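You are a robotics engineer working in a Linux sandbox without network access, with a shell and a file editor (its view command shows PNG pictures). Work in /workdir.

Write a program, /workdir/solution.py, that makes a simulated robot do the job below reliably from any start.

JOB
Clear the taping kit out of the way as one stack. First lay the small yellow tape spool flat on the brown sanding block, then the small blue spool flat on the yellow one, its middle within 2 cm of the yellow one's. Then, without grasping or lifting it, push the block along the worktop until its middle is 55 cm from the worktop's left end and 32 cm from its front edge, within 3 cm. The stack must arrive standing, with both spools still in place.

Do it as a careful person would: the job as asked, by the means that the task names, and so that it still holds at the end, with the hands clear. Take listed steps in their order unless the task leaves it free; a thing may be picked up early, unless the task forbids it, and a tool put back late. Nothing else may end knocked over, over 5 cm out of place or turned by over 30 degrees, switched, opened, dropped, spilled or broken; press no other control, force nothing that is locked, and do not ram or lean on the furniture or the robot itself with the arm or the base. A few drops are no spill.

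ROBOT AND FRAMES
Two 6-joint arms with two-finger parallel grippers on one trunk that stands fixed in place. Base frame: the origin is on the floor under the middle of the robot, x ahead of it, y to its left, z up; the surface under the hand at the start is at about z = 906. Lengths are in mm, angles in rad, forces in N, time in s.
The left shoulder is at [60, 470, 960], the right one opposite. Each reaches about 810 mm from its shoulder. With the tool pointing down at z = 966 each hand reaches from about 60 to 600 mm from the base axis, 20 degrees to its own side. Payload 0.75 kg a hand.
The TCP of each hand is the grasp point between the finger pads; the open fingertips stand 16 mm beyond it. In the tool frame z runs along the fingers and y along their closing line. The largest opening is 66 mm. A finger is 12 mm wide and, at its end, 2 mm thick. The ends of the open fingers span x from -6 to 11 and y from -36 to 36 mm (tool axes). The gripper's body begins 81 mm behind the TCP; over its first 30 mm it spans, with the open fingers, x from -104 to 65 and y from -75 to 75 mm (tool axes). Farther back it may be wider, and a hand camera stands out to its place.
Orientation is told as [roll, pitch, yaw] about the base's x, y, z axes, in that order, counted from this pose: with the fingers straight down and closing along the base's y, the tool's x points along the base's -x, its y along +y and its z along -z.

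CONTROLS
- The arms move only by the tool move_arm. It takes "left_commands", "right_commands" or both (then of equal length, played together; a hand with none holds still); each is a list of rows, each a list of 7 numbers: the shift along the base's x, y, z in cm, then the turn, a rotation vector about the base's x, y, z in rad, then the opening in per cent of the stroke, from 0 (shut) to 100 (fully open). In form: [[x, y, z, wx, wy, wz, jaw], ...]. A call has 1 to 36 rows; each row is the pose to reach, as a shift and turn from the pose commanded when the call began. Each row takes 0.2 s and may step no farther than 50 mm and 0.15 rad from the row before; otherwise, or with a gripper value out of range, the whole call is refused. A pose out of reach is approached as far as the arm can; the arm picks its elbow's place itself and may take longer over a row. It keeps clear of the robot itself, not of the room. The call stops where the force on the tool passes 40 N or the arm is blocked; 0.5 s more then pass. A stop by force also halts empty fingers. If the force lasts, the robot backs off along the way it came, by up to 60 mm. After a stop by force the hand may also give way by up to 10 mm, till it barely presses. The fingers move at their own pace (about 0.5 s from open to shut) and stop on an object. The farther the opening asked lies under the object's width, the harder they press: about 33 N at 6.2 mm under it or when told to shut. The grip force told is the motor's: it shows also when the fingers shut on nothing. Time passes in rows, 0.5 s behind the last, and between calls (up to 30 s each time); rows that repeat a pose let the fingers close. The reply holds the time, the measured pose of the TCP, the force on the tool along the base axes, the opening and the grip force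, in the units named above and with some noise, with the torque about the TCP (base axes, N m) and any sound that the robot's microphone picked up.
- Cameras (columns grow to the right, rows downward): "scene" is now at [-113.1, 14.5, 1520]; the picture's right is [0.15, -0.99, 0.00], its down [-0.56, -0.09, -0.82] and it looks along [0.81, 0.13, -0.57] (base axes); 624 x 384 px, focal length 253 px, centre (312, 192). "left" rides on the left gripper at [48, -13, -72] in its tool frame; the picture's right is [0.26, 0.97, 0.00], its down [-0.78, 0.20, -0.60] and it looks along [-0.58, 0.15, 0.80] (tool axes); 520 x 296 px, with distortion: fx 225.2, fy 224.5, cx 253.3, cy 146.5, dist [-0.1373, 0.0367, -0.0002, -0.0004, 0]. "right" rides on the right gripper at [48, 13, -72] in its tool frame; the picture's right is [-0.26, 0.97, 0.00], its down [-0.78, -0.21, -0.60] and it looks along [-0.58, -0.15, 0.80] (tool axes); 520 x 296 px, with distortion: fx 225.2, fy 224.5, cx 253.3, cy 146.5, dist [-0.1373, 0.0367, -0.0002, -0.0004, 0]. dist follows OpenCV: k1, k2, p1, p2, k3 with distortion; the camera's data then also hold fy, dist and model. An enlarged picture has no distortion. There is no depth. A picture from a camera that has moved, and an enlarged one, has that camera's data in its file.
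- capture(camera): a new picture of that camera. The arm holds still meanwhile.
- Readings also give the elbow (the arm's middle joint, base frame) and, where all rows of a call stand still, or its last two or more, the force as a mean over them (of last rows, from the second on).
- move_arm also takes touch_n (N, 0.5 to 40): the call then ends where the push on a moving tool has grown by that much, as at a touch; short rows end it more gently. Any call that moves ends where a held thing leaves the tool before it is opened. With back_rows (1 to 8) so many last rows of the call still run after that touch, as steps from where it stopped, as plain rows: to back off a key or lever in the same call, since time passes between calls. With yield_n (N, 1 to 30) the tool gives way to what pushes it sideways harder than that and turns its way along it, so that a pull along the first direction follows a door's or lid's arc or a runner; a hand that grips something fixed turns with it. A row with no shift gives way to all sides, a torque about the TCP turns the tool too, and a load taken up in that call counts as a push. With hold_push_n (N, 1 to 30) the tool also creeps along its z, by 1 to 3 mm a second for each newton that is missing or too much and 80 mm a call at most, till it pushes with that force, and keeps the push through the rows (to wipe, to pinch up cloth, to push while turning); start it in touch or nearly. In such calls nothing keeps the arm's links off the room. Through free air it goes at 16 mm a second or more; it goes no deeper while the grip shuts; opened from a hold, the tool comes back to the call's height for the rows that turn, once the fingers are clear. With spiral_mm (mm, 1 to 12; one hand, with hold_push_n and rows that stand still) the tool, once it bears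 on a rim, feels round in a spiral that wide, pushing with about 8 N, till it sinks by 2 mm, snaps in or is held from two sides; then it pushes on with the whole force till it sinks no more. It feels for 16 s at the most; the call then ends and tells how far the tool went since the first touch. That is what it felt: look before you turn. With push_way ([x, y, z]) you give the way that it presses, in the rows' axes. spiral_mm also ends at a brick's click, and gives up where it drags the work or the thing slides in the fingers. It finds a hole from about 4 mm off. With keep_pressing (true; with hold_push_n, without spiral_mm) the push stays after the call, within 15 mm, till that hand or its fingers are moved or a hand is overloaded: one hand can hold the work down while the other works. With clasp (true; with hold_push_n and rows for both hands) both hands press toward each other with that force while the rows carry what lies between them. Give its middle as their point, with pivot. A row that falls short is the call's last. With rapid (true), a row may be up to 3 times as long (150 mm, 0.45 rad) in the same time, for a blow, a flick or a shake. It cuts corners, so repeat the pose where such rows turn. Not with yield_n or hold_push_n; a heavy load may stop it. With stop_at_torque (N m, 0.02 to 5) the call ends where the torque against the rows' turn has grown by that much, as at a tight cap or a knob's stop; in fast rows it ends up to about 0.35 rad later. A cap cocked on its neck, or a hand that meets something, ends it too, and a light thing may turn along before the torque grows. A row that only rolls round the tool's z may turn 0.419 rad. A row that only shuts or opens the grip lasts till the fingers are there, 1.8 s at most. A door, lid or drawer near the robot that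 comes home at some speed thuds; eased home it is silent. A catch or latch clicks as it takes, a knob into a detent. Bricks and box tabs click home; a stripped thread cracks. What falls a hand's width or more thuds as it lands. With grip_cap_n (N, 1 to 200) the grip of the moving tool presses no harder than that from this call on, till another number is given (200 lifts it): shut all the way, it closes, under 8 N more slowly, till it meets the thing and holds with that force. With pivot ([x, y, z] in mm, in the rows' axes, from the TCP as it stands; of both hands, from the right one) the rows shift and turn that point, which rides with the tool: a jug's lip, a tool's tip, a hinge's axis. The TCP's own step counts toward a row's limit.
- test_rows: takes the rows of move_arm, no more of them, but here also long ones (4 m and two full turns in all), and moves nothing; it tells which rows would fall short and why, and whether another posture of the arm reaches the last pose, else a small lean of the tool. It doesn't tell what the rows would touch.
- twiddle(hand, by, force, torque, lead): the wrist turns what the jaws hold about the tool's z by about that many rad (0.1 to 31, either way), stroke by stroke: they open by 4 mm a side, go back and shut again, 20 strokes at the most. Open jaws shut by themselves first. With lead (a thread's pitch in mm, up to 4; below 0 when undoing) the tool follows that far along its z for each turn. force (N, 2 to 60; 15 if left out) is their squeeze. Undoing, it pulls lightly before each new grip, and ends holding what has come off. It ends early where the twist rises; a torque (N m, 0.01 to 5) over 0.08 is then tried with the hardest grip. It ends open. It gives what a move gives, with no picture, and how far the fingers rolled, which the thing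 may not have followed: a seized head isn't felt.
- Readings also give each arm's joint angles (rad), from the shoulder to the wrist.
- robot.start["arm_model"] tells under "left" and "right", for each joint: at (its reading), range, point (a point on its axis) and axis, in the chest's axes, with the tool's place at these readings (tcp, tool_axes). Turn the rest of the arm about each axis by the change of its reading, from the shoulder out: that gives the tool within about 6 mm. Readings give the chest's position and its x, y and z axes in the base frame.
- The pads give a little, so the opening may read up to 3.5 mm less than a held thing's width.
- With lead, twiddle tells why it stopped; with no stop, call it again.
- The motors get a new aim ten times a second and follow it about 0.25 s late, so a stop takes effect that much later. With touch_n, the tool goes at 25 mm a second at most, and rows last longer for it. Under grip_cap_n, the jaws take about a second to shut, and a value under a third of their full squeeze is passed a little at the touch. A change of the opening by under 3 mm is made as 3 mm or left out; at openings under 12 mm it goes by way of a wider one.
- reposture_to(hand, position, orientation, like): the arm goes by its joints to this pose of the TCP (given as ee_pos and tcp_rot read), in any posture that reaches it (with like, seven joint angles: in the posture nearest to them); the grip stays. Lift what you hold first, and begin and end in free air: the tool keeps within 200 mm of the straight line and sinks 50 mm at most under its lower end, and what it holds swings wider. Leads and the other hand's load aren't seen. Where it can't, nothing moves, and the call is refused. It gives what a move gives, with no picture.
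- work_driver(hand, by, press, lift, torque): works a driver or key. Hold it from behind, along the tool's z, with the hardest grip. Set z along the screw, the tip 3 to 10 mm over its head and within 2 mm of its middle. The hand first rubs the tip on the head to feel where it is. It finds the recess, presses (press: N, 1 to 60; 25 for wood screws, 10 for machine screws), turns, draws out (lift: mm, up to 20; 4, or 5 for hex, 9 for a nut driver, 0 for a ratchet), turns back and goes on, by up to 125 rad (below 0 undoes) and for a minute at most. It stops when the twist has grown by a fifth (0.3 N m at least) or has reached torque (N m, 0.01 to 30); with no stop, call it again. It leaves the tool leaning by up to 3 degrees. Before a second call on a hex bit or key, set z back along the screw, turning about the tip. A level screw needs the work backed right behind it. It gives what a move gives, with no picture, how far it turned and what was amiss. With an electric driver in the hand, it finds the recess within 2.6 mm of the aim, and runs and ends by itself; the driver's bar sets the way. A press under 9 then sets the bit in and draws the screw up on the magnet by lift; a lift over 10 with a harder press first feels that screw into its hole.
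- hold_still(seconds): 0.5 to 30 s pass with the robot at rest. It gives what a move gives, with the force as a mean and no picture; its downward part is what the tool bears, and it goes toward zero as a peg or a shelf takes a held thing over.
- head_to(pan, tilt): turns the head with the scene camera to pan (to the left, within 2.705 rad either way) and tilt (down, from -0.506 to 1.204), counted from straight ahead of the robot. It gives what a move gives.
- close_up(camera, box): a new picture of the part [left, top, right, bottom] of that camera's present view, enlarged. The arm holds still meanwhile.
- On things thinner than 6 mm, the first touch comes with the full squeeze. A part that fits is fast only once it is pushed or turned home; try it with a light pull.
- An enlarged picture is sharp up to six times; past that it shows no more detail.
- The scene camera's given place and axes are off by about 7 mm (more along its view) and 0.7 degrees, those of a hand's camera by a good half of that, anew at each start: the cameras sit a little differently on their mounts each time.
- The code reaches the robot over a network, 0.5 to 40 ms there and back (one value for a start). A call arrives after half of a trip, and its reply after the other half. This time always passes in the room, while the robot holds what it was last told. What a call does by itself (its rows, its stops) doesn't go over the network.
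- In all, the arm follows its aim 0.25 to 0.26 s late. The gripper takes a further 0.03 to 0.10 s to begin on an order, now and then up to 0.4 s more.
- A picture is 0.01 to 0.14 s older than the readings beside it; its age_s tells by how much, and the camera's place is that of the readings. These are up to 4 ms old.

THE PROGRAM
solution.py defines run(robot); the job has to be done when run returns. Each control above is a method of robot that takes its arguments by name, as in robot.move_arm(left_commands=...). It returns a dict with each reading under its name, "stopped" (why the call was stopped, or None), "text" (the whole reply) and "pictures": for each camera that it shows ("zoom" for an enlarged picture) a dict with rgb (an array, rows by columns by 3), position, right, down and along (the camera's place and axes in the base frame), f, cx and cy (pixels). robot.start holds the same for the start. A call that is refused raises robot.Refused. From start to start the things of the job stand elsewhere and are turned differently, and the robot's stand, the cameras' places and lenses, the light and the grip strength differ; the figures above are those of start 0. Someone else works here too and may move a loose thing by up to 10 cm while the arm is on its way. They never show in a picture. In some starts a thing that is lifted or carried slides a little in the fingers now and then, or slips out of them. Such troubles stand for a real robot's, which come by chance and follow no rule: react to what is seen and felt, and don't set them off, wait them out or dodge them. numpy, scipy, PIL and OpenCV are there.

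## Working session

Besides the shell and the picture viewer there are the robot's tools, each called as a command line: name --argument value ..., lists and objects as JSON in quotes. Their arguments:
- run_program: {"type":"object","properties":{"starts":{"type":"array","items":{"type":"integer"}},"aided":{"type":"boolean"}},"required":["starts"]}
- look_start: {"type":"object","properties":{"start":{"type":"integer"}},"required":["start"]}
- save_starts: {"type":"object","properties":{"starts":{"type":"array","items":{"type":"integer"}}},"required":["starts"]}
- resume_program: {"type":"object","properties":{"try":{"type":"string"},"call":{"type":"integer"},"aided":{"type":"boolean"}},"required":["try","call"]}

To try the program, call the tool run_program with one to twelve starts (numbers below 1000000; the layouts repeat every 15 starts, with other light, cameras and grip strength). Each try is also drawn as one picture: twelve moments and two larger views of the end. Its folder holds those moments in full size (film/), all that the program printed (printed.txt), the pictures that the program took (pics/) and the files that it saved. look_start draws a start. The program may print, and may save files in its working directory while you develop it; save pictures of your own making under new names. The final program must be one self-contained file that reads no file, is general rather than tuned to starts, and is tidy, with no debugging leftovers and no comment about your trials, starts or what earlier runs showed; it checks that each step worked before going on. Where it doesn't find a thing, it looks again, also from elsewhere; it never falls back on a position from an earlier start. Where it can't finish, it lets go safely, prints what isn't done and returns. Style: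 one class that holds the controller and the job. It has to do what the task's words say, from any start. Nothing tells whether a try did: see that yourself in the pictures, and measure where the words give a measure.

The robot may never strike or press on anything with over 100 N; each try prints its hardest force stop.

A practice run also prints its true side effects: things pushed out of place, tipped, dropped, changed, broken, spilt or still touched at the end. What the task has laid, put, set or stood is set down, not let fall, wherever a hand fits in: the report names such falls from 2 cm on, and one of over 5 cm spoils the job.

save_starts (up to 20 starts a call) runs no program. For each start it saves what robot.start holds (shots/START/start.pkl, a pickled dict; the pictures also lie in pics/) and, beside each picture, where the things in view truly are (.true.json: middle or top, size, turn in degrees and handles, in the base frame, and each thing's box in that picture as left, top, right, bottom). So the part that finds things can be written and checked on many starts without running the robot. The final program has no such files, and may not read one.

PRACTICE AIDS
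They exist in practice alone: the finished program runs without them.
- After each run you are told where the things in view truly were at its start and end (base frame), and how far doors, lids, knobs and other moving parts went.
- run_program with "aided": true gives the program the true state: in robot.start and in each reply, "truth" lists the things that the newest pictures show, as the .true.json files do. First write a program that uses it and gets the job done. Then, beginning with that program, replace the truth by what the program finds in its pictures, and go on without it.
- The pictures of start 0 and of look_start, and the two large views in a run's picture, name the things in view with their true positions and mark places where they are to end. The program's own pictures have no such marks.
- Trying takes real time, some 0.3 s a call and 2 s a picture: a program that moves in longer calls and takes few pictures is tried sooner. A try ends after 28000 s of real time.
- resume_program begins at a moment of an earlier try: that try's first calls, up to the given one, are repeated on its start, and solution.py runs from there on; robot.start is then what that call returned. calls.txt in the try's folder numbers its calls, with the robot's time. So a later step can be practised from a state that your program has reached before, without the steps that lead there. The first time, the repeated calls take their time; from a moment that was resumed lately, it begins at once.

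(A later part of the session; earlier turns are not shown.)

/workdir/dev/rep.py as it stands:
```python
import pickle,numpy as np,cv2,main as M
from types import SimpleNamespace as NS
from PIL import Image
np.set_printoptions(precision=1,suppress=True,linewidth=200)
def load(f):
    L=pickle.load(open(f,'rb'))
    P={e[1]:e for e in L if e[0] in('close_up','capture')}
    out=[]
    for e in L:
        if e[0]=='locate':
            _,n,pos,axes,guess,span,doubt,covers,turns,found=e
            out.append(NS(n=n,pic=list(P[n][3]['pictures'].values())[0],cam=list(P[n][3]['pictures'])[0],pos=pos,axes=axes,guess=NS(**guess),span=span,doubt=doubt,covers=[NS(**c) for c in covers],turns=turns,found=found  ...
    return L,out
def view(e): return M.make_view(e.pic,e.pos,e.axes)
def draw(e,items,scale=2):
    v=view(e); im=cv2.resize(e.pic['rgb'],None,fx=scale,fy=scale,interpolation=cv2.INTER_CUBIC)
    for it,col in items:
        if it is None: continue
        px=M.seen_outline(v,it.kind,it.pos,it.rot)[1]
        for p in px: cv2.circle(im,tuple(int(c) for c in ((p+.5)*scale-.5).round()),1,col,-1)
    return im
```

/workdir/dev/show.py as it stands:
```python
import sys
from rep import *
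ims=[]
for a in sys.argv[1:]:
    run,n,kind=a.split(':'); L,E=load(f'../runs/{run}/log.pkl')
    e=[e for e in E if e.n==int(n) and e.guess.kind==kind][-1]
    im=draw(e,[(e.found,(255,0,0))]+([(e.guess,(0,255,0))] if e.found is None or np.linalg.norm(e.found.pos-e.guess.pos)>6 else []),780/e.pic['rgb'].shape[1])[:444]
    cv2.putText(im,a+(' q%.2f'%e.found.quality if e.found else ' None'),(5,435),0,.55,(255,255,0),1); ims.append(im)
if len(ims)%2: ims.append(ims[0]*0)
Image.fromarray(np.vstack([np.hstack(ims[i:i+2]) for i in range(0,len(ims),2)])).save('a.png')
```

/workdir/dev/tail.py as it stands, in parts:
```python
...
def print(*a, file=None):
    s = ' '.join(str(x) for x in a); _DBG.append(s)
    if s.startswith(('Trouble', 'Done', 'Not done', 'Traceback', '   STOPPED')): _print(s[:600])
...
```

```bash
cd /workdir/runs/022_start77; ls pics | grep -E "^1[1-4]" | grep png; python - <<'E'
from PIL import Image
import numpy as np,glob
fs=sorted(glob.glob('pics/12[0-4]_*.png'))+sorted(glob.glob('pics/131_*.png'))
print(fs)
ims=[Image.open(f).convert('RGB').resize((780,444)) for f in fs]
W=Image.new('RGB',(1560,444*((len(ims)+1)//2)))
for i,im in enumerate(ims): W.paste(im,(780*(i%2),444*(i//2)))
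W.save('/workdir/dev/a.png')
E
python - <<'E'
import pickle,numpy as np
L=pickle.load(open('/workdir/runs/022_start77/log.pkl','rb'))
for e in L:
    if e[0]=='move_arm' and 126<=e[1]<=129:
        print(e[1]); print(np.round(e[2]['left_commands'],3)); print(e[3]['text'][:900])
E
```

```text
110_scene.png
111_zoom.png
112_zoom.png
113_zoom.png
115_left.png
117_left.png
120_left.png
122_left.png
125_left.png
127_left.png
130_left.png
132_left.png
138_scene.png
139_zoom.png
140_zoom.png
141_zoom.png
143_left.png
['pics/120_left.png', 'pics/122_left.png']
126
[[-1.000e-03  3.230e-01 -1.034e+00  8.000e-03  9.000e-03  5.000e-03
   0.000e+00]
 [ 3.050e-01  3.040e-01 -2.057e+00  2.000e-03  1.000e-02  1.300e-02
   0.000e+00]
 [ 5.180e-01  1.940e-01 -3.080e+00 -4.000e-03  1.100e-02  1.800e-02
   0.000e+00]
 [ 7.320e-01  8.500e-02 -4.103e+00 -1.100e-02  1.200e-02  2.300e-02
   0.000e+00]
 [ 9.450e-01 -2.600e-02 -5.125e+00 -1.700e-02  1.300e-02  2.700e-02
   0.000e+00]
 [ 1.073e+00 -9.200e-02 -5.738e+00 -2.100e-02  1.300e-02  3.000e-02
   0.000e+00]
 [ 1.126e+00 -1.190e-01 -5.994e+00 -2.200e-02  1.400e-02  3.100e-02
   0.000e+00]]
time_s: 160.1
left_ee_pos: [378.1, 150.4, 955.0]
left_tcp_rot: [-0.061, -0.548, -0.211]
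left_wrist_force: [-0.3, -0.9, 6.8]
left_moment: [0.24, 0.19, 0.17]
left_opening: 0.0
left_gripper_force: 8.0
left_joint angles: [0.918, 0.098, 0.0, 1.911, -0.461, 0.714, 0.974]
left_elbow: [113.9, 399.9, 1253.1]
right_ee_pos: [229.6, -469.1, 1130.4]
right_tcp_rot: [0.004, -0.014, 0.004]
right_wrist_force: [0.6, 0.0, 0.1]
right_moment: [-0.03, -0.02, 0.02]
right_opening: 65.9
right_gripper_force: 0.1
right_joint angles: [0.0, -0.599, 0.0, 1.869, 0.003, 1.857, -0.002]
right_elbow: [-60.0, -470.1, 1241.0]
left joints allow a turn about the tool's z of: [4.014, -2.094]
chest position: [0.1, -0.0, 960.1]
chest axes: [[1.0, 0.0, 0.0], [0.0, 1.0, 0.0], [0.0, 0.0, 1.0]]
head pan, tilt: [0.436, 0.801]
127
[[ 1.990e-01 -1.490e-01 -1.300e-01 -3.000e-03 -2.000e-03 -0.000e+00
   0.000e+00]
 [ 6.280e-01 -4.830e-01 -3.360e-01 -1.000e-02 -7.000e-03 -1.000e-03
   0.000e+00]
 [ 9.730e-01 -7.080e-01 -7.090e-01 -1.400e-02 -1.000e-02 -2.000e-03
   0.000e+00]
 [ 1.260e+00 -8.590e-01 -1.193e+00 -1.500e-02 -1.000e-02 -2.000e-03
   0.000e+00]
 [ 1.431e+00 -9.480e-01 -1.484e+00 -1.500e-02 -1.100e-02 -3.000e-03
   0.000e+00]
 [ 1.504e+00 -9.870e-01 -1.604e+00 -1.500e-02 -1.100e-02 -3.000e-03
   0.000e+00]]
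time_s: 161.8
left_ee_pos: [391.0, 143.5, 934.8]
left_tcp_rot: [-0.068, -0.555, -0.214]
left_wrist_force: [-6.7, 7.5, 1.5]
left_moment: [0.28, 0.19, 0.18]
left_opening: 0.0
left_gripper_force: 7.6
left_joint angles: [0.899, 0.162, 0.0, 1.902, -0.482, 0.646, 0.988]
left_elbow: [127.1, 386.0, 1246.0]
right_ee_pos: [229.6, -469.1, 1130.4]
right_tcp_rot: [0.004, -0.014, 0.004]
right_wrist_force: [0.0, 0.1, 0.2]
right_moment: [-0.01, -0.01, 0.01]
right_opening: 65.9
right_gripper_force: 0.1
right_joint angles: [0.0, -0.599, 0.0, 1.869, 0.003, 1.857, -0.002]
right_elbow: [-60.0, -470.1, 1241.0]
left joints allow a turn about the tool's z of: [4.014, -1.92]
chest position: [0.1, -0.0, 960.1]
chest axes: [[1.0, 0.0, 0.0], [0.0, 1.0, 0.0], [0.0, 0.0, 1.0]]
head pan, tilt: [0.436, 0.801]
128
[[ 1.840e-01 -1.900e-02 -2.400e-02  0.000e+00  2.000e-03 -2.000e-03
   0.000e+00]
 [ 6.380e-01 -2.100e-02 -3.000e-02  0.000e+00  3.000e-03 -1.000e-03
   0.000e+00]
 [ 1.095e+00 -1.900e-02 -3.400e-02  1.000e-03  3.000e-03 -1.000e-03
   0.000e+00]
 [ 1.550e+00 -1.100e-02 -4.100e-02  1.000e-03  3.000e-03 -1.000e-03
   0.000e+00]
 [ 2.002e+00  4.000e-03 -5.100e-02  2.000e-03  4.000e-03  0.000e+00
   0.000e+00]
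 [ 2.451e+00  2.600e-02 -6.400e-02  3.000e-03  4.000e-03  1.000e-03
   0.000e+00]
 [ 2.896e+00  5.400e-02 -8.000e-02  5.000e-03  5.000e-03  2.000e-03
   0.000e+00]
 [ 3.339e+00  8.900e-02 -9.900e-02  7.000e-03  7.000e-03  3.000e-03
   0.000e+00]
 [ 3.787e+00  1.060e-01 -1.110e-01  8.000e-03  7.000e-03  3.000e-03
   0.000e+00]
 [ 4.242e+00  1.060e-01 -1.150e-01  8.000e-03  8.000e-03  4.000e-03
   0.000e+00]
 [ 4.697e+00  1.060e-01 -1.190e-01  8.000e-03  8.000e-03  4.000e-03
   0.000e+00]
 [ 4.970e+00  1.070e-01 -1.220e-01  8.000e-03  8.000e-03  4.000e-03
   0.000e+00]
 [ 5.084e+00  1.060e-01 -1.230e-01  8.000e-03  8.000e-03  4.000e-03
   0.000e+00]]
time_s: 164.9
left_ee_pos: [441.5, 144.3, 931.9]
left_tcp_rot: [-0.063, -0.546, -0.206]
left_wrist_force: [-12.1, 11.4, -1.1]
left_moment: [-0.07, -0.12, -0.06]
left_opening: 0.0
left_gripper_force: 7.9
left_joint angles: [0.801, 0.267, 0.0, 1.756, -0.4, 0.66, 0.838]
left_elbow: [154.9, 372.0, 1234.0]
right_ee_pos: [229.5, -469.1, 1130.4]
right_tcp_rot: [0.004, -0.014, 0.004]
right_wrist_force: [0.8, 1.0, -1.0]
right_moment: [0.01, -0.01, -0.01]
right_opening: 65.9
right_gripper_force: 0.1
right_joint angles: [0.0, -0.599, 0.0, 1.869, 0.003, 1.857, -0.002]
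right_elbow: [-60.0, -470.1, 1241.0]
left joints allow a turn about the tool's z of: [3.84, -2.094]
chest position: [0.1, -0.0, 960.1]
chest axes: [[1.0, 0.0, 0.0], [0.0, 1.0, 0.0], [0.0, 0.0, 1.0]]
head pan, tilt: [0.436, 0.801]
129
[[-0.738  0.061  1.583 -0.017 -0.015 -0.005  0.   ]
 [-1.347  0.148  2.175 -0.019 -0.015 -0.004  0.   ]
 [-1.957  0.234  2.766 -0.019 -0.016 -0.006  0.   ]
 [-2.567  0.32   3.358 -0.02  -0.016 -0.007  0.   ]
 [-2.933  0.371  3.714 -0.02  -0.017 -0.008  0.   ]
 [-3.085  0.392  3.862 -0.02  -0.017 -0.009  0.   ]]
time_s: 166.7
left_ee_pos: [416.1, 146.5, 961.3]
left_tcp_rot: [-0.065, -0.547, -0.215]
left_wrist_force: [11.5, -11.2, -1.9]
left_moment: [-0.26, -0.21, -0.13]
left_opening: 0.0
left_gripper_force: 7.9
left_joint angles: [0.843, 0.171, 0.0, 1.789, -0.387, 0.728, 0.84]
left_elbow: [133.0, 388.0, 1246.0]
right_ee_pos: [229.5, -469.1, 1130.4]
right_tcp_rot: [0.004, -0.014, 0.004]
right_wrist_force: [0.8, 0.1, 0.1]
right_moment: [0.01, -0.02, -0.03]
right_opening: 65.9
right_gripper_force: 0.1
right_joint angles: [0.0, -0.599, 0.0, 1.869, 0.003, 1.857, -0.002]
right_elbow: [-60.0, -470.1, 1241.0]
left joints allow a turn about the tool's z of: [3.84, -2.094]
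chest position: [0.1, -0.0, 960.1]
chest axes: [[1.0, 0.0, 0.0], [0.0, 1.0, 0.0], [0.0, 0.0, 1.0]]
head pan, tilt: [0.436, 0.801]
```

View /workdir/dev/a.png

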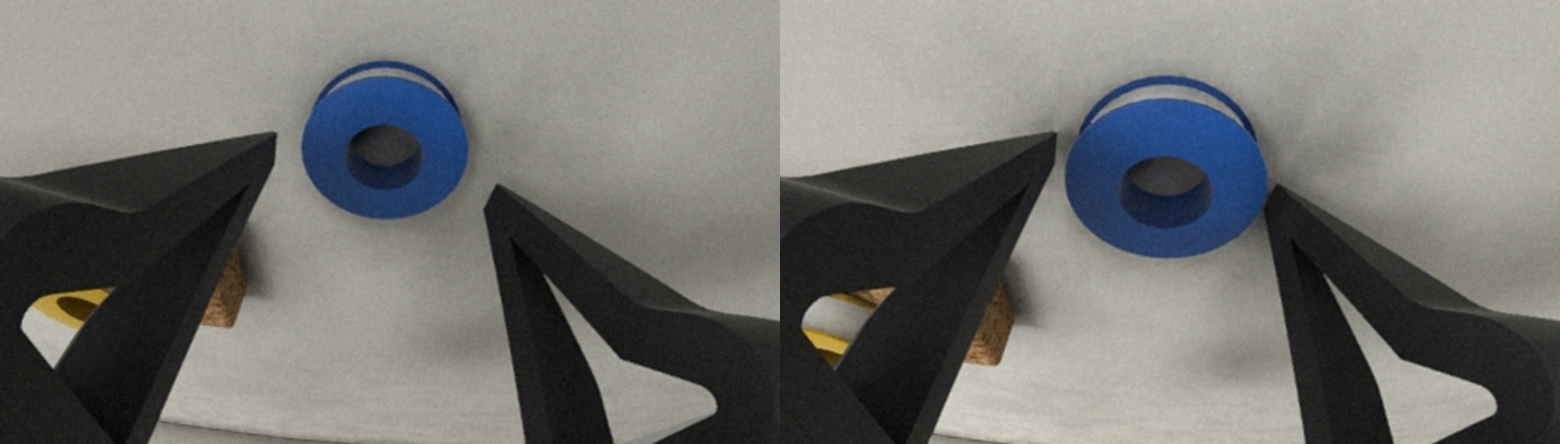

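```bash
cd /workdir/dev; python show.py 022_start77:124:block 022_start77:131:block 022_start77:121:yellow 022_start77:140:block 2>&1 | tail -3; awk '/> look/{n++} {a[n]=a[n] "\n" $0} /> push/{print a[n]; exit}' ../runs/022_start77/debug.txt | cut -c1-200; grep -n truth ../runs/022_start77/debug.txt | cut -c1-200 | head -30
```

```text
    e=[e for e in E if e.n==int(n) and e.guess.kind==kind][-1]
      ~~~~~~~~~~~~~~~~~~~~~~~~~~~~~~~~~~~~~~~~~~~~~~~~~~~~^^^^
IndexError: list index out of range

> look call 118 t 149.1
   locate blue pic120 span 36: [464.9 151.6 964.6] d [-34.9  -7.6  33.6] tilt [ 0.5 -0.1] yaw 19.3 q 0.99
   locate tape pic121 span 17: [461.6 152.9 950.6] d [-3.   1.4  0.1] tilt [0. 0.] yaw -0.0 q 1.00
   locate block pic122 span 22: [461.3 152.1 935.8] d [9.2 0.7 4.8] tilt [ 0.1 -0. ] yaw 90.0 q 1.00
   things {'blue': [464.5, 151.5, 965.0], 'yellow': [461.7, 153.0, 950.5], 'block': [461.1, 152.1, 936.0]} to go [148.8   8.6]
> push call 122 t 149.1
1:      truth 1 [('thread', [383.0, 19.0, 913.0], 0, ''), ('sandin', [450.0, 150.0, 921.0], 0, -90.0), ('thread', [406.0, 365.0, 913.0], 0, '')]
27:      truth 25 [('thread', [381.0, 19.0, 914.0], 0, ''), ('sandin', [450.0, 150.0, 921.0], 0, -90.0), ('thread', [406.0, 365.0, 913.0], 0, '')]
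28:      truth 26 [('thread', [383.0, 17.0, 932.0], 0, ''), ('sandin', [450.0, 150.0, 921.0], 0, -90.0), ('thread', [406.0, 365.0, 913.0], 0, '')]
32:      truth 28 [('thread', [394.0, 34.0, 958.0], 0, ''), ('sandin', [450.0, 150.0, 921.0], 0, -90.0), ('thread', [406.0, 365.0, 913.0], 0, '')]
35:      truth 30 [('thread', [447.0, 150.0, 958.0], 0, ''), ('sandin', [450.0, 150.0, 921.0], 0, -90.0), ('thread', [406.0, 365.0, 913.0], 0, '')]
39:      truth 32 [('thread', [449.0, 152.0, 945.0], 1, ''), ('sandin', [450.0, 150.0, 921.0], 0, -90.0), ('thread', [406.0, 365.0, 913.0], 0, '')]
44:      truth 34 [('thread', [449.0, 152.0, 943.0], 0, ''), ('sandin', [450.0, 150.0, 921.0], 0, -90.0), ('thread', [406.0, 365.0, 913.0], 0, '')]
63:      truth 51 [('thread', [449.0, 152.0, 943.0], 0, ''), ('sandin', [450.0, 150.0, 921.0], 0, -90.0), ('thread', [406.0, 364.0, 914.0], 0, '')]
64:      truth 52 [('thread', [449.0, 152.0, 943.0], 0, ''), ('sandin', [450.0, 150.0, 921.0], 0, -90.0), ('thread', [406.0, 366.0, 933.0], 1, '')]
68:      truth 54 [('thread', [449.0, 152.0, 943.0], 0, ''), ('sandin', [450.0, 150.0, 921.0], 0, -90.0), ('thread', [427.0, 271.0, 932.0], 1, '')]
70:      truth 55 [('thread', [449.0, 152.0, 943.0], 0, ''), ('sandin', [450.0, 150.0, 921.0], 0, -90.0), ('thread', [426.0, 269.0, 971.0], 0, '')]
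73:      truth 57 [('thread', [449.0, 152.0, 943.0], 0, ''), ('sandin', [450.0, 150.0, 921.0], 0, -90.0), ('thread', [446.0, 176.0, 970.0], 1, '')]
76:      truth 58 [('thread', [449.0, 151.0, 943.0], 0, ''), ('sandin', [450.0, 150.0, 921.0], 0, -90.0), ('thread', [432.0, 184.0, 954.0], 24, '')]
107:      truth 82 [('thread', [449.0, 151.0, 943.0], 0, ''), ('sandin', [450.0, 150.0, 921.0], 0, -90.0), ('thread', [433.0, 185.0, 971.0], 24, '')]
111:      truth 84 [('thread', [449.0, 151.0, 943.0], 0, ''), ('sandin', [450.0, 150.0, 921.0], 0, -90.0), ('thread', [434.0, 183.0, 982.0], 25, '')]
114:      truth 86 [('thread', [449.0, 151.0, 943.0], 0, ''), ('sandin', [450.0, 150.0, 921.0], 0, -90.0), ('thread', [377.0, 267.0, 984.0], 25, '')]
117:      truth 88 [('thread', [449.0, 151.0, 943.0], 0, ''), ('sandin', [450.0, 150.0, 921.0], 0, -90.0), ('thread', [376.0, 269.0, 931.0], 5, '')]
119:      truth 89 [('thread', [449.0, 151.0, 943.0], 0, ''), ('sandin', [450.0, 150.0, 921.0], 0, -90.0), ('thread', [377.0, 268.0, 917.0], 5, '')]
122:      truth 90 [('thread', [449.0, 151.0, 943.0], 0, ''), ('sandin', [450.0, 150.0, 921.0], 0, -90.0), ('thread', [376.0, 269.0, 913.0], 0, '')]
140:      truth 106 [('thread', [449.0, 151.0, 943.0], 0, ''), ('sandin', [450.0, 150.0, 921.0], 0, -90.0), ('thread', [376.0, 271.0, 914.0], 0, '')]
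141:      truth 107 [('thread', [449.0, 151.0, 943.0], 0, ''), ('sandin', [450.0, 150.0, 921.0], 0, -90.0), ('thread', [377.0, 269.0, 937.0], 0, '')]
145:      truth 109 [('thread', [449.0, 151.0, 943.0], 0, ''), ('sandin', [450.0, 150.0, 921.0], 0, -90.0), ('thread', [381.0, 258.0, 972.0], 0, '')]
148:      truth 111 [('thread', [449.0, 151.0, 943.0], 0, ''), ('sandin', [450.0, 150.0, 921.0], 0, -90.0), ('thread', [450.0, 152.0, 969.0], 1, '')]
152:      truth 113 [('thread', [449.0, 151.0, 944.0], 1, ''), ('sandin', [450.0, 150.0, 921.0], 0, -90.0), ('thread', [452.0, 149.0, 959.0], 1, '')]
157:      truth 115 [('thread', [449.0, 151.0, 943.0], 0, ''), ('sandin', [450.0, 150.0, 921.0], 0, -90.0), ('thread', [452.0, 149.0, 958.0], 0, '')]
173:      truth 128 [('thread', [482.0, 151.0, 943.0], 0, ''), ('sandin', [486.0, 154.0, 921.0], 0, -74.0), ('thread', [537.0, 201.0, 917.0], 7, '')]
175:      truth 129 [('thread', [483.0, 151.0, 943.0], 0, ''), ('sandin', [487.0, 154.0, 921.0], 0, -74.0), ('thread', [537.0, 202.0, 913.0], 0, '')]
185:      truth 137 [('thread', [518.0, 162.0, 943.0], 0, ''), ('sandin', [523.0, 164.0, 921.0], 0, -74.0), ('thread', [569.0, 212.0, 913.0], 0, '')]
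187:      truth 138 [('thread', [519.0, 162.0, 943.0], 0, ''), ('sandin', [523.0, 164.0, 921.0], 0, -74.0), ('thread', [569.0, 212.0, 913.0], 0, '')]
194:      truth 144 [('thread', [556.0, 174.0, 943.0], 0, ''), ('sandin', [560.0, 176.0, 921.0], 0, -74.0), ('thread', [606.0, 223.0, 913.0], 0, '')]
```

View /workdir/dev/a.png

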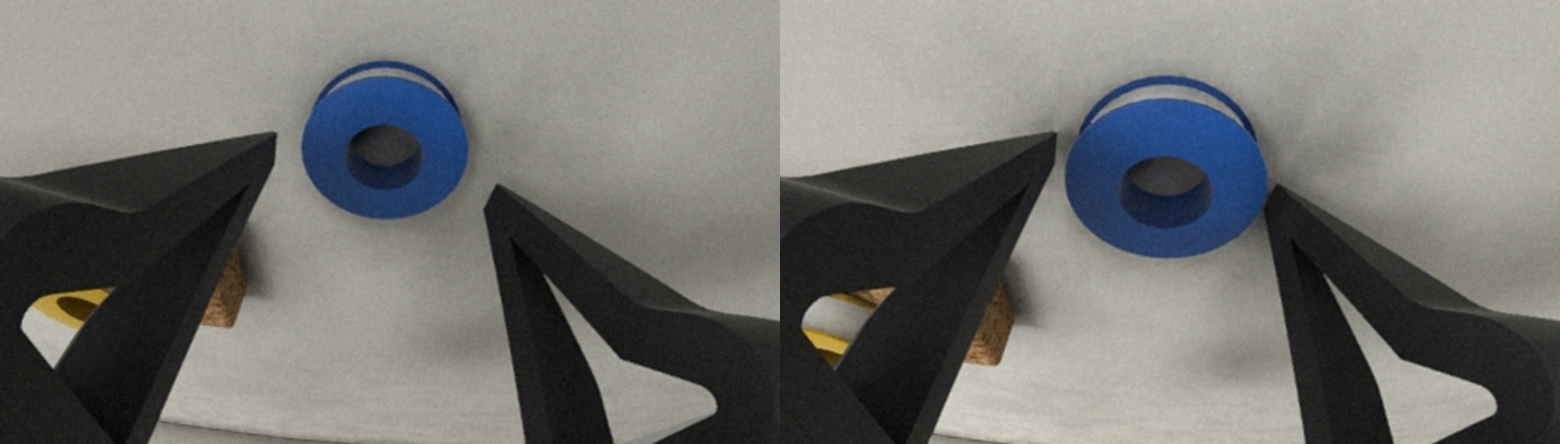

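```bash
cd /workdir/dev; python show.py 022_start77:124:block 022_start77:131:block 022_start77:121:tape 022_start77:140:block 2>&1 | tail -3
```

```text
(no output)
```

View /workdir/dev/a.png

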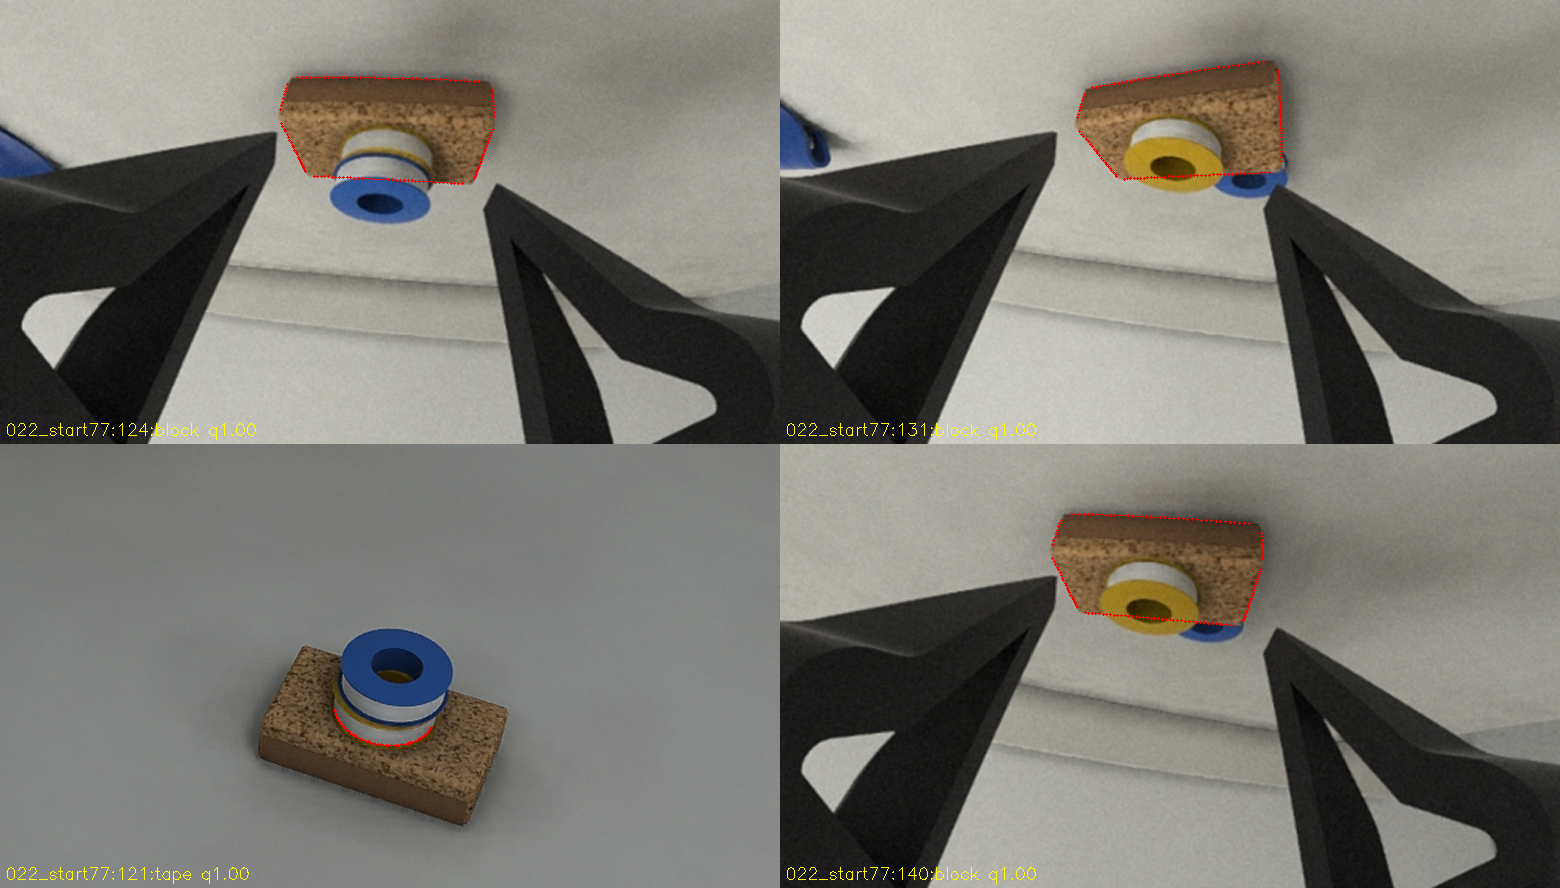

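```bash
cd /workdir; cat dev/shifts.py | head -40; grep -n truth runs/016_start49/debug.txt | cut -c1-170 | tail -22; python - <<'E'
import pickle,numpy as np
L=pickle.load(open('/workdir/runs/022_start77/log.pkl','rb'))
rows=[e for e in L if e[0]=='move_arm' and e[1]==128][0][2]['left_commands']
open('/workdir/solution.py','w').write(f'''
rows={rows!r}
def show(r):
    print(r['time_s'], r['left_ee_pos'], r['left_wrist_force'], [(x['name'][:6], x['centre'], x.get('tilt'), x.get('yaw')) for x in r['truth'] if 'spool' in x['name'] or 'block' in x['name']], r.get('sound'))
def run(robot):
    show(robot.start)
    show(robot.move_arm(left_commands=rows))
''')
E
```

```text
"""the hand's first sightings against the head's positions"""
import glob,sys,re,numpy as np
rows=[]
for f in sorted(sum([glob.glob(f'../runs/{p}_start*/debug.txt') for p in sys.argv[1:]],[])):
    seen=set(); out=[]; arm=None
    for l in open(f):
        m=re.match(r'\s+glide \d+ (\w+)',l)
        if m: arm=m[1]
        m=re.match(r'\s+locate (\w+) pic\d+ span (42|40|18): \[.*?\] d \[(.*?)\]',l)
        if m and not (m[2]=='18' and m[1]!='block'):
            d=np.array(m[3].split(),float); out.append(f"{arm[0]}{m[1][0]}{m[2]}{'' if arm in seen else '*'}:{np.hypot(*d[:2]):.0f}/{d[2]:.0f}"); seen.add(arm)
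    print(f.split('/')[2],' '.join(out[:8]))
71:      truth 55 [('thread', [498.0, 151.0, 943.0], 0, ''), ('sandin', [500.0, 150.0, 921.0], 0, -90.0), ('thread', [500.0, 153.0, 971.0], 0, '')]
75:      truth 57 [('thread', [498.0, 151.0, 943.0], 0, ''), ('sandin', [500.0, 150.0, 921.0], 0, -90.0), ('thread', [499.0, 152.0, 959.0], 1, '')]
80:      truth 59 [('thread', [498.0, 151.0, 943.0], 0, ''), ('sandin', [500.0, 150.0, 921.0], 0, -90.0), ('thread', [499.0, 152.0, 958.0], 0, '')]
97:      truth 73 [('thread', [499.0, 179.0, 943.0], 0, ''), ('sandin', [501.0, 173.0, 921.0], 0, -93.0), ('thread', [500.0, 144.0, 954.0], 25, '')]
105:      truth 80 [('thread', [503.0, 204.0, 943.0], 0, ''), ('sandin', [504.0, 195.0, 921.0], 0, -95.0), ('thread', [504.0, 168.0, 954.0], 25, '')]
107:      truth 81 [('thread', [503.0, 204.0, 943.0], 0, ''), ('sandin', [504.0, 196.0, 921.0], 0, -95.0), ('thread', [503.0, 169.0, 954.0], 25, '')]
159:      truth 124 [('thread', [503.0, 204.0, 943.0], 0, ''), ('sandin', [504.0, 196.0, 921.0], 0, -95.0), ('thread', [503.0, 168.0, 954.0], 25, '')]
160:      truth 125 [('thread', [503.0, 204.0, 943.0], 0, ''), ('sandin', [504.0, 195.0, 921.0], 0, -95.0), ('thread', [503.0, 168.0, 970.0], 25, '')]
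164:      truth 127 [('thread', [503.0, 204.0, 943.0], 0, ''), ('sandin', [504.0, 195.0, 921.0], 0, -95.0), ('thread', [504.0, 169.0, 982.0], 25, '')]
167:      truth 129 [('thread', [503.0, 204.0, 943.0], 0, ''), ('sandin', [504.0, 195.0, 921.0], 0, -95.0), ('thread', [418.0, 93.0, 977.0], 29, '')]
171:      truth 131 [('thread', [503.0, 204.0, 943.0], 0, ''), ('sandin', [504.0, 195.0, 921.0], 0, -95.0), ('thread', [419.0, 91.0, 923.0], 16, '')]
173:      truth 132 [('thread', [503.0, 204.0, 943.0], 0, ''), ('sandin', [504.0, 195.0, 921.0], 0, -95.0), ('thread', [422.0, 93.0, 915.0], 2, '')]
176:      truth 133 [('thread', [503.0, 204.0, 943.0], 0, ''), ('sandin', [504.0, 195.0, 921.0], 0, -95.0), ('thread', [423.0, 92.0, 913.0], 0, '')]
194:      truth 149 [('thread', [503.0, 204.0, 943.0], 0, ''), ('sandin', [504.0, 195.0, 921.0], 0, -95.0), ('thread', [422.0, 92.0, 913.0], 0, '')]
195:      truth 150 [('thread', [503.0, 204.0, 943.0], 0, ''), ('sandin', [504.0, 195.0, 921.0], 0, -95.0), ('thread', [422.0, 92.0, 933.0], 0, '')]
199:      truth 152 [('thread', [503.0, 204.0, 943.0], 0, ''), ('sandin', [504.0, 195.0, 921.0], 0, -95.0), ('thread', [423.0, 91.0, 969.0], 0, '')]
202:      truth 154 [('thread', [503.0, 204.0, 943.0], 0, ''), ('sandin', [504.0, 195.0, 921.0], 0, -95.0), ('thread', [502.0, 200.0, 974.0], 1, '')]
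206:      truth 156 [('thread', [503.0, 204.0, 943.0], 0, ''), ('sandin', [504.0, 195.0, 921.0], 0, -95.0), ('thread', [503.0, 205.0, 966.0], 0, '')]
210:      truth 158 [('thread', [503.0, 204.0, 943.0], 0, ''), ('sandin', [504.0, 195.0, 921.0], 0, -95.0), ('thread', [504.0, 206.0, 958.0], 0, '')]
230:      truth 173 [('thread', [540.0, 203.0, 943.0], 0, ''), ('sandin', [543.0, 195.0, 921.0], 0, -85.0), ('thread', [541.0, 205.0, 958.0], 0, '')]
239:      truth 181 [('thread', [547.0, 204.0, 943.0], 0, ''), ('sandin', [550.0, 196.0, 921.0], 0, -88.0), ('thread', [548.0, 206.0, 958.0], 0, '')]
258:      truth 195 [('thread', [583.0, 205.0, 943.0], 0, ''), ('sandin', [585.0, 196.0, 921.0], 0, -93.0), ('thread', [584.0, 207.0, 958.0], 0, '')]
```

resume_program --try "022_start77" --call 127 --aided true

```text
start 77: the program ran to its end; ended at 165 s after 1 calls; force stops 0; side effects: sanding block is still touched; picture: runs/023_start77/film.png
truly, at the start (base frame, mm): thread seal tape spool middle [383.0, 19.0, 913.0], turned -144.0 degrees; sanding block middle [450.0, 150.0, 921.0], turned -90.0 degrees; thread seal tape spool middle [406.0, 365.0, 913.0], turned -14.0 degrees; microfibre cloth middle [488.0, -261.0, 922.0], its own corners [[532.0, -189.0, 909.0], [570.0, -284.0, 913.0], [506.0, -381.0, 922.0], [478.0, -215.0, 931.0]], 43% lying open; far left unit top drawer middle [516.0, 391.0, 759.0], slid to 0.0 (shut 0.0, open 420.0)
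truly, at the end (base frame, mm): sanding block middle [486.0, 154.0, 921.0], turned -74.0 degrees; thread seal tape spool middle [488.0, 153.0, 958.0], turned -18.0 degrees; far left unit top drawer middle [516.0, 391.0, 759.0], slid to 0.0 (shut 0.0, open 420.0); microfibre cloth middle [488.0, -261.0, 922.0], its own corners [[532.0, -189.0, 909.0], [570.0, -284.0, 913.0], [506.0, -381.0, 922.0], [478.0, -215.0, 931.0]], 43% lying open; far left unit second drawer middle [515.0, 391.0, 565.0], slid to 0.0 (shut 0.0, open 420.0)
truly, parts that move: far left unit top drawer slides from 0 (shut) to 420 (open) mm: 0 at the start, 0 to 0 on the way, 0 at the end; inner left unit top drawer slides from 0 (shut) to 420 (open) mm: 0 at the start, 0 to 0 on the way, 0 at the end; far left unit second drawer slides from 0 (shut) to 420 (open) mm: 0 at the start, 0 to 0 on the way, 0 at the end
161.8 [390.9, 143.6, 935.0] [-6.5, 7.0, 1.6] [('thread', [449.0, 151.0, 943.0], 0, -128.0), ('sandin', [450.0, 150.0, 921.0], 0, -90.0), ('thread', [452.0, 149.0, 958.0], 0, -35.0)] None
164.9 [441.1, 144.1, 932.8] [-11.6, 11.2, -2.0] [('thread', [485.0, 154.0, 943.0], 0, -111.0), ('sandin', [486.0, 154.0, 921.0], 0, -74.0), ('thread', [488.0, 153.0, 958.0], 0, -18.0)] None
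```

```bash
cd /workdir/dev; cat rep.py; awk '/INJECTED/{f=1} f' ../runs/022_start75/debug.txt | grep -v glide | cut -c1-170 | uniq -c -w 22 | head -70
```

```text
import pickle,numpy as np,cv2,main as M
from types import SimpleNamespace as NS
from PIL import Image
np.set_printoptions(precision=1,suppress=True,linewidth=200)
def load(f):
    L=pickle.load(open(f,'rb'))
    P={e[1]:e for e in L if e[0] in('close_up','capture')}
    out=[]
    for e in L:
        if e[0]=='locate':
            _,n,pos,axes,guess,span,doubt,covers,turns,found=e
            out.append(NS(n=n,pic=list(P[n][3]['pictures'].values())[0],cam=list(P[n][3]['pictures'])[0],pos=pos,axes=axes,guess=NS(**guess),span=span,doubt=doubt,covers=[NS(**c) for c in covers],turns=turns,found=found and NS(**found),truth=P[n][3].get('truth')))
    return L,out
def view(e): return M.make_view(e.pic,e.pos,e.axes)
def draw(e,items,scale=2):
    v=view(e); im=cv2.resize(e.pic['rgb'],None,fx=scale,fy=scale,interpolation=cv2.INTER_CUBIC)
    for it,col in items:
        if it is None: continue
        px=M.seen_outline(v,it.kind,it.pos,it.rot)[1]
        for p in px: cv2.circle(im,tuple(int(c) for c in ((p+.5)*scale-.5).round()),1,col,-1)
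    return im
      1 Trouble INJECTED drop blue 76
      1       truth 78 [('thread', [449.0, 152.0, 943.0], 0, ''), ('sandin', [450.0, 150.0, 921.0], 0, -90.0), ('thread', [484.0, 210.0, 932.0], 52, '')]
      1 Trouble: the blue spool is not in the fingers.
      1 > put_aside call 80 t 102.9 left
      1 > let_go call 81 t 103.6 left
      1 > look call 84 t 111.2
      1    locate yellow pic86 span 36: [456.8 152.8 951.1] d [-19.5  -4.9  20.1] tilt [ 0.3 -0.2] yaw 87.8 q 1.00
      1    locate block pic87 span 22: [457.1 150.9 935.9] d [10.5  0.3  4.9] tilt [-0.   0.1] yaw 89.4 q 0.97
      1    locate yellow pic90 span 36: [472.6 153.3 940.8] d [-7.6 -2.3  9.8] tilt [ 1.  -0.3] yaw 107.4 q 1.00
      1    locate block pic91 span 22: [460.2 148.1 936.7] d [8.8 0.5 5.7] tilt [-0.1  0.1] yaw 89.4 q 0.99
      6    locate blue pic94 span 36: None
      6    locate yellow pic95 span 36: None
      1    locate block pic96 span 22: [452.6 151.9 935.4] d [10.2 -0.4  4.4] tilt [0.1 0. ] yaw 89.5 q 0.98
      1    locate yellow pic99 span 36: [471.5 153.6 938.3] d [-8.  -2.2  7.3] tilt [ 1.  -0.4] yaw 114.3 q 1.00
      1    locate block pic100 span 22: [458.2 149.1 934. ] d [11.3  0.5  3. ] tilt [-0.   0.2] yaw 89.4 q 0.99
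      1    locate yellow pic103 span 36: [471.6 157.8 936.6] d [-3.3 -1.2  5.6] tilt [ 0.6 -0.7] yaw 3.5 q 1.00
      1    locate block pic104 span 22: [455.1 152.8 937.6] d [ 8.1 -0.6  6.6] tilt [-0.  -0.1] yaw 89.5 q 0.98
      1    locate yellow pic109 span 36: [472.2 155.8 937.4] d [-3.  -2.1  6.4] tilt [ 0.7 -0.4] yaw 16.3 q 1.00
      1    locate block pic110 span 22: [457.1 151.  935.9] d [9.5 0.1 4.9] tilt [-0.  0.] yaw 89.4 q 0.97
      1    locate yellow pic113 span 36: [472.6 153.1 940.6] d [-7.2 -2.8  9.6] tilt [ 0.9 -0.8] yaw 6.0 q 1.00
      1    locate block pic114 span 22: [460.2 148.1 936.7] d [ 7.5 -0.5  5.7] tilt [-0.1  0.1] yaw 89.4 q 0.99
      6    locate blue pic117 span 36: None
      6    locate yellow pic118 span 36: None
      1    locate block pic119 span 22: [452.6 151.9 935.4] d [10.2 -0.7  4.4] tilt [0.1 0. ] yaw 89.5 q 0.99
      1    locate yellow pic122 span 36: [470.1 153.3 939.3] d [-8.  -1.1  8.3] tilt [ 0.6 -0.4] yaw 108.3 q 1.00
      1    locate block pic123 span 22: [458.3 149.1 933.9] d [11.3  0.5  2.9] tilt [-0.   0.2] yaw 89.3 q 0.99
      1    locate yellow pic126 span 36: [469.7 157.6 938.5] d [-4.9 -1.5  7.5] tilt [ 0.9 -0.2] yaw 17.1 q 1.00
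      1    locate block pic127 span 22: [455.2 152.8 937.5] d [ 7.2 -0.7  6.5] tilt [-0. -0.] yaw 89.4 q 0.98
      1 > look_from_hand call 127 t 140.8 left
      1    locate block pic129 span 42: [449.5 150.9 937.5] d [ 3.8 -2.4  0.2] tilt [-0.4  0.3] yaw 92.0 q 0.86
     12    locate blue pic130 span 36: None
      1 > look_from_hand call 132 t 152.5 right
      1    locate block pic134 span 42: [453.2 152.5 933.6] d [ 2.6 -0.3 -1.4] tilt [0.5 0.7] yaw 88.9 q 0.86
      1    things {'yellow': [473.1, 158.3, 935.0], 'block': [456.6, 153.1, 936.0]} to go [149.6   3.5]
      1 Trouble: not to be seen: blue spool.
      1 > look call 136 t 163.0
      1    locate yellow pic139 span 36: [457.3 153.  950.6] d [-17.2  -3.8  19.6] tilt [ 0.3 -0.2] yaw 24.3 q 1.00
      1    locate block pic140 span 22: [457.1 151.  935.8] d [10.1 -0.1  4.8] tilt [-0.  0.] yaw 89.4 q 0.98
      1    locate yellow pic143 span 36: [472.7 153.2 940.5] d [-5.4 -2.4  9.5] tilt [ 0.8 -0.7] yaw 6.0 q 1.00
      1    locate block pic144 span 22: [460.2 148.1 936.7] d [ 9.  -0.8  5.7] tilt [-0.1  0.1] yaw 89.3 q 0.99
      6    locate blue pic147 span 36: None
      6    locate yellow pic148 span 36: None
      1    locate block pic149 span 22: [452.7 151.9 935.3] d [10.1 -0.7  4.3] tilt [ 0.1 -0. ] yaw 89.5 q 0.97
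      1    locate yellow pic152 span 36: [468.7 153.  940.6] d [-8.  -1.7  9.6] tilt [ 0.8 -0.4] yaw 114.4 q 1.00
      1    locate block pic153 span 22: [458.4 149.1 933.9] d [11.9  0.5  2.9] tilt [-0.   0.2] yaw 89.3 q 0.99
      1    locate yellow pic156 span 36: [470.9 157.7 937.3] d [-5.3  0.2  6.3] tilt [ 0.9 -0.5] yaw 17.3 q 1.00
      1    locate block pic157 span 22: [455.1 152.8 937.6] d [ 7.4 -0.3  6.6] tilt [-0.  -0.1] yaw 89.5 q 0.98
      1    locate yellow pic162 span 36: [472.6 155.8 937. ] d [-4.3 -1.6  6. ] tilt [ 0.8 -0.5] yaw 98.1 q 1.00
      1    locate block pic163 span 22: [456.9 150.9 936.1] d [ 9.1 -0.4  5.1] tilt [0.  0.1] yaw 89.3 q 0.97
      1    locate yellow pic166 span 36: [472.5 153.2 940.8] d [-8.  -2.3  9.8] tilt [ 1.  -0.7] yaw 5.9 q 1.00
      1    locate block pic167 span 22: [460.1 148.1 936.7] d [ 7.4 -0.3  5.7] tilt [-0.1  0.1] yaw 89.4 q 0.99
      6    locate blue pic170 span 36: None
      6    locate yellow pic171 span 36: None
      1    locate block pic172 span 22: [452.8 151.9 935.2] d [10.6 -0.6  4.2] tilt [ 0. -0.] yaw 89.5 q 0.98
      1    locate yellow pic175 span 36: [469.6 153.3 939.7] d [-6.2 -1.4  8.7] tilt [ 0.8 -0.3] yaw 24.4 q 1.00
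      1    locate block pic176 span 22: [458.2 149.1 934. ] d [11.8  0.5  3. ] tilt [-0.   0.2] yaw 89.3 q 0.99
      1    locate yellow pic179 span 36: [470.1 157.4 938.2] d [-5.  -1.2  7.2] tilt [ 0.9 -0.7] yaw 99.8 q 1.00
      1    locate block pic180 span 22: [455.1 152.8 937.6] d [ 6.9 -0.5  6.6] tilt [-0.  -0.1] yaw 89.5 q 0.97
      1 > look_from_hand call 180 t 193.4 left
      1    locate block pic182 span 42: [443.7 146.2 934.9] d [-0.2  0.1 -1. ] tilt [0.2 0. ] yaw 89.4 q 0.88
      6    locate blue pic183 span 36: None
      1 > look_from_hand call 185 t 205.0 right
      1    locate block pic187 span 42: [451.9 154.6 937.8] d [-0.2 -0.8  0.5] tilt [0.1 0.2] yaw 89.3 q 0.86
      1    things {'yellow': [473.3, 158.0, 935.0], 'block': [456.7, 153.1, 936.0]} to go [149.5   3.4]
      1 Trouble: not to be seen: blue spool.
      1 > look call 189 t 215.5
      1    locate yellow pic192 span 36: [456.9 152.8 950.9] d [-17.8  -3.3  19.9] tilt [ 0.3 -0.3] yaw 114.4 q 1.00
      1    locate block pic193 span 22: [456.9 150.9 936. ] d [9.1 0.  5. ] tilt [-0.  0.] yaw 89.4 q 0.97
      1    locate yellow pic196 span 36: [474.3 153.7 939.2] d [-5.9 -2.3  8.2] tilt [ 0.9 -0.8] yaw 26.9 q 1.00
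      1    locate block pic197 span 22: [460.  148.1 937. ] d [8.9 0.4 6. ] tilt [-0.1  0. ] yaw 89.4 q 0.99
```

```bash
cd /workdir/dev; cat > pics.py <<'E'
import sys,pickle,numpy as np,cv2
from PIL import Image
L=pickle.load(open(f'../runs/{sys.argv[1]}/log.pkl','rb'))
P={e[1]:e for e in L if e[0] in('close_up','capture')}
ims=[]
for n in sys.argv[2:]:
    cam,p=list(P[int(n)][3]['pictures'].items())[0]
    im=cv2.resize(p['rgb'],(780,444),interpolation=cv2.INTER_CUBIC); cv2.putText(im,f'{n} {cam}',(5,435),0,.55,(255,255,0),1); ims.append(im)
if len(ims)%2: ims.append(ims[0]*0)
Image.fromarray(np.vstack([np.hstack(ims[i:i+2]) for i in range(0,len(ims),2)])).save('a.png')
E
python pics.py 022_start75 85 86 130 135
```

```text
(no output)
```

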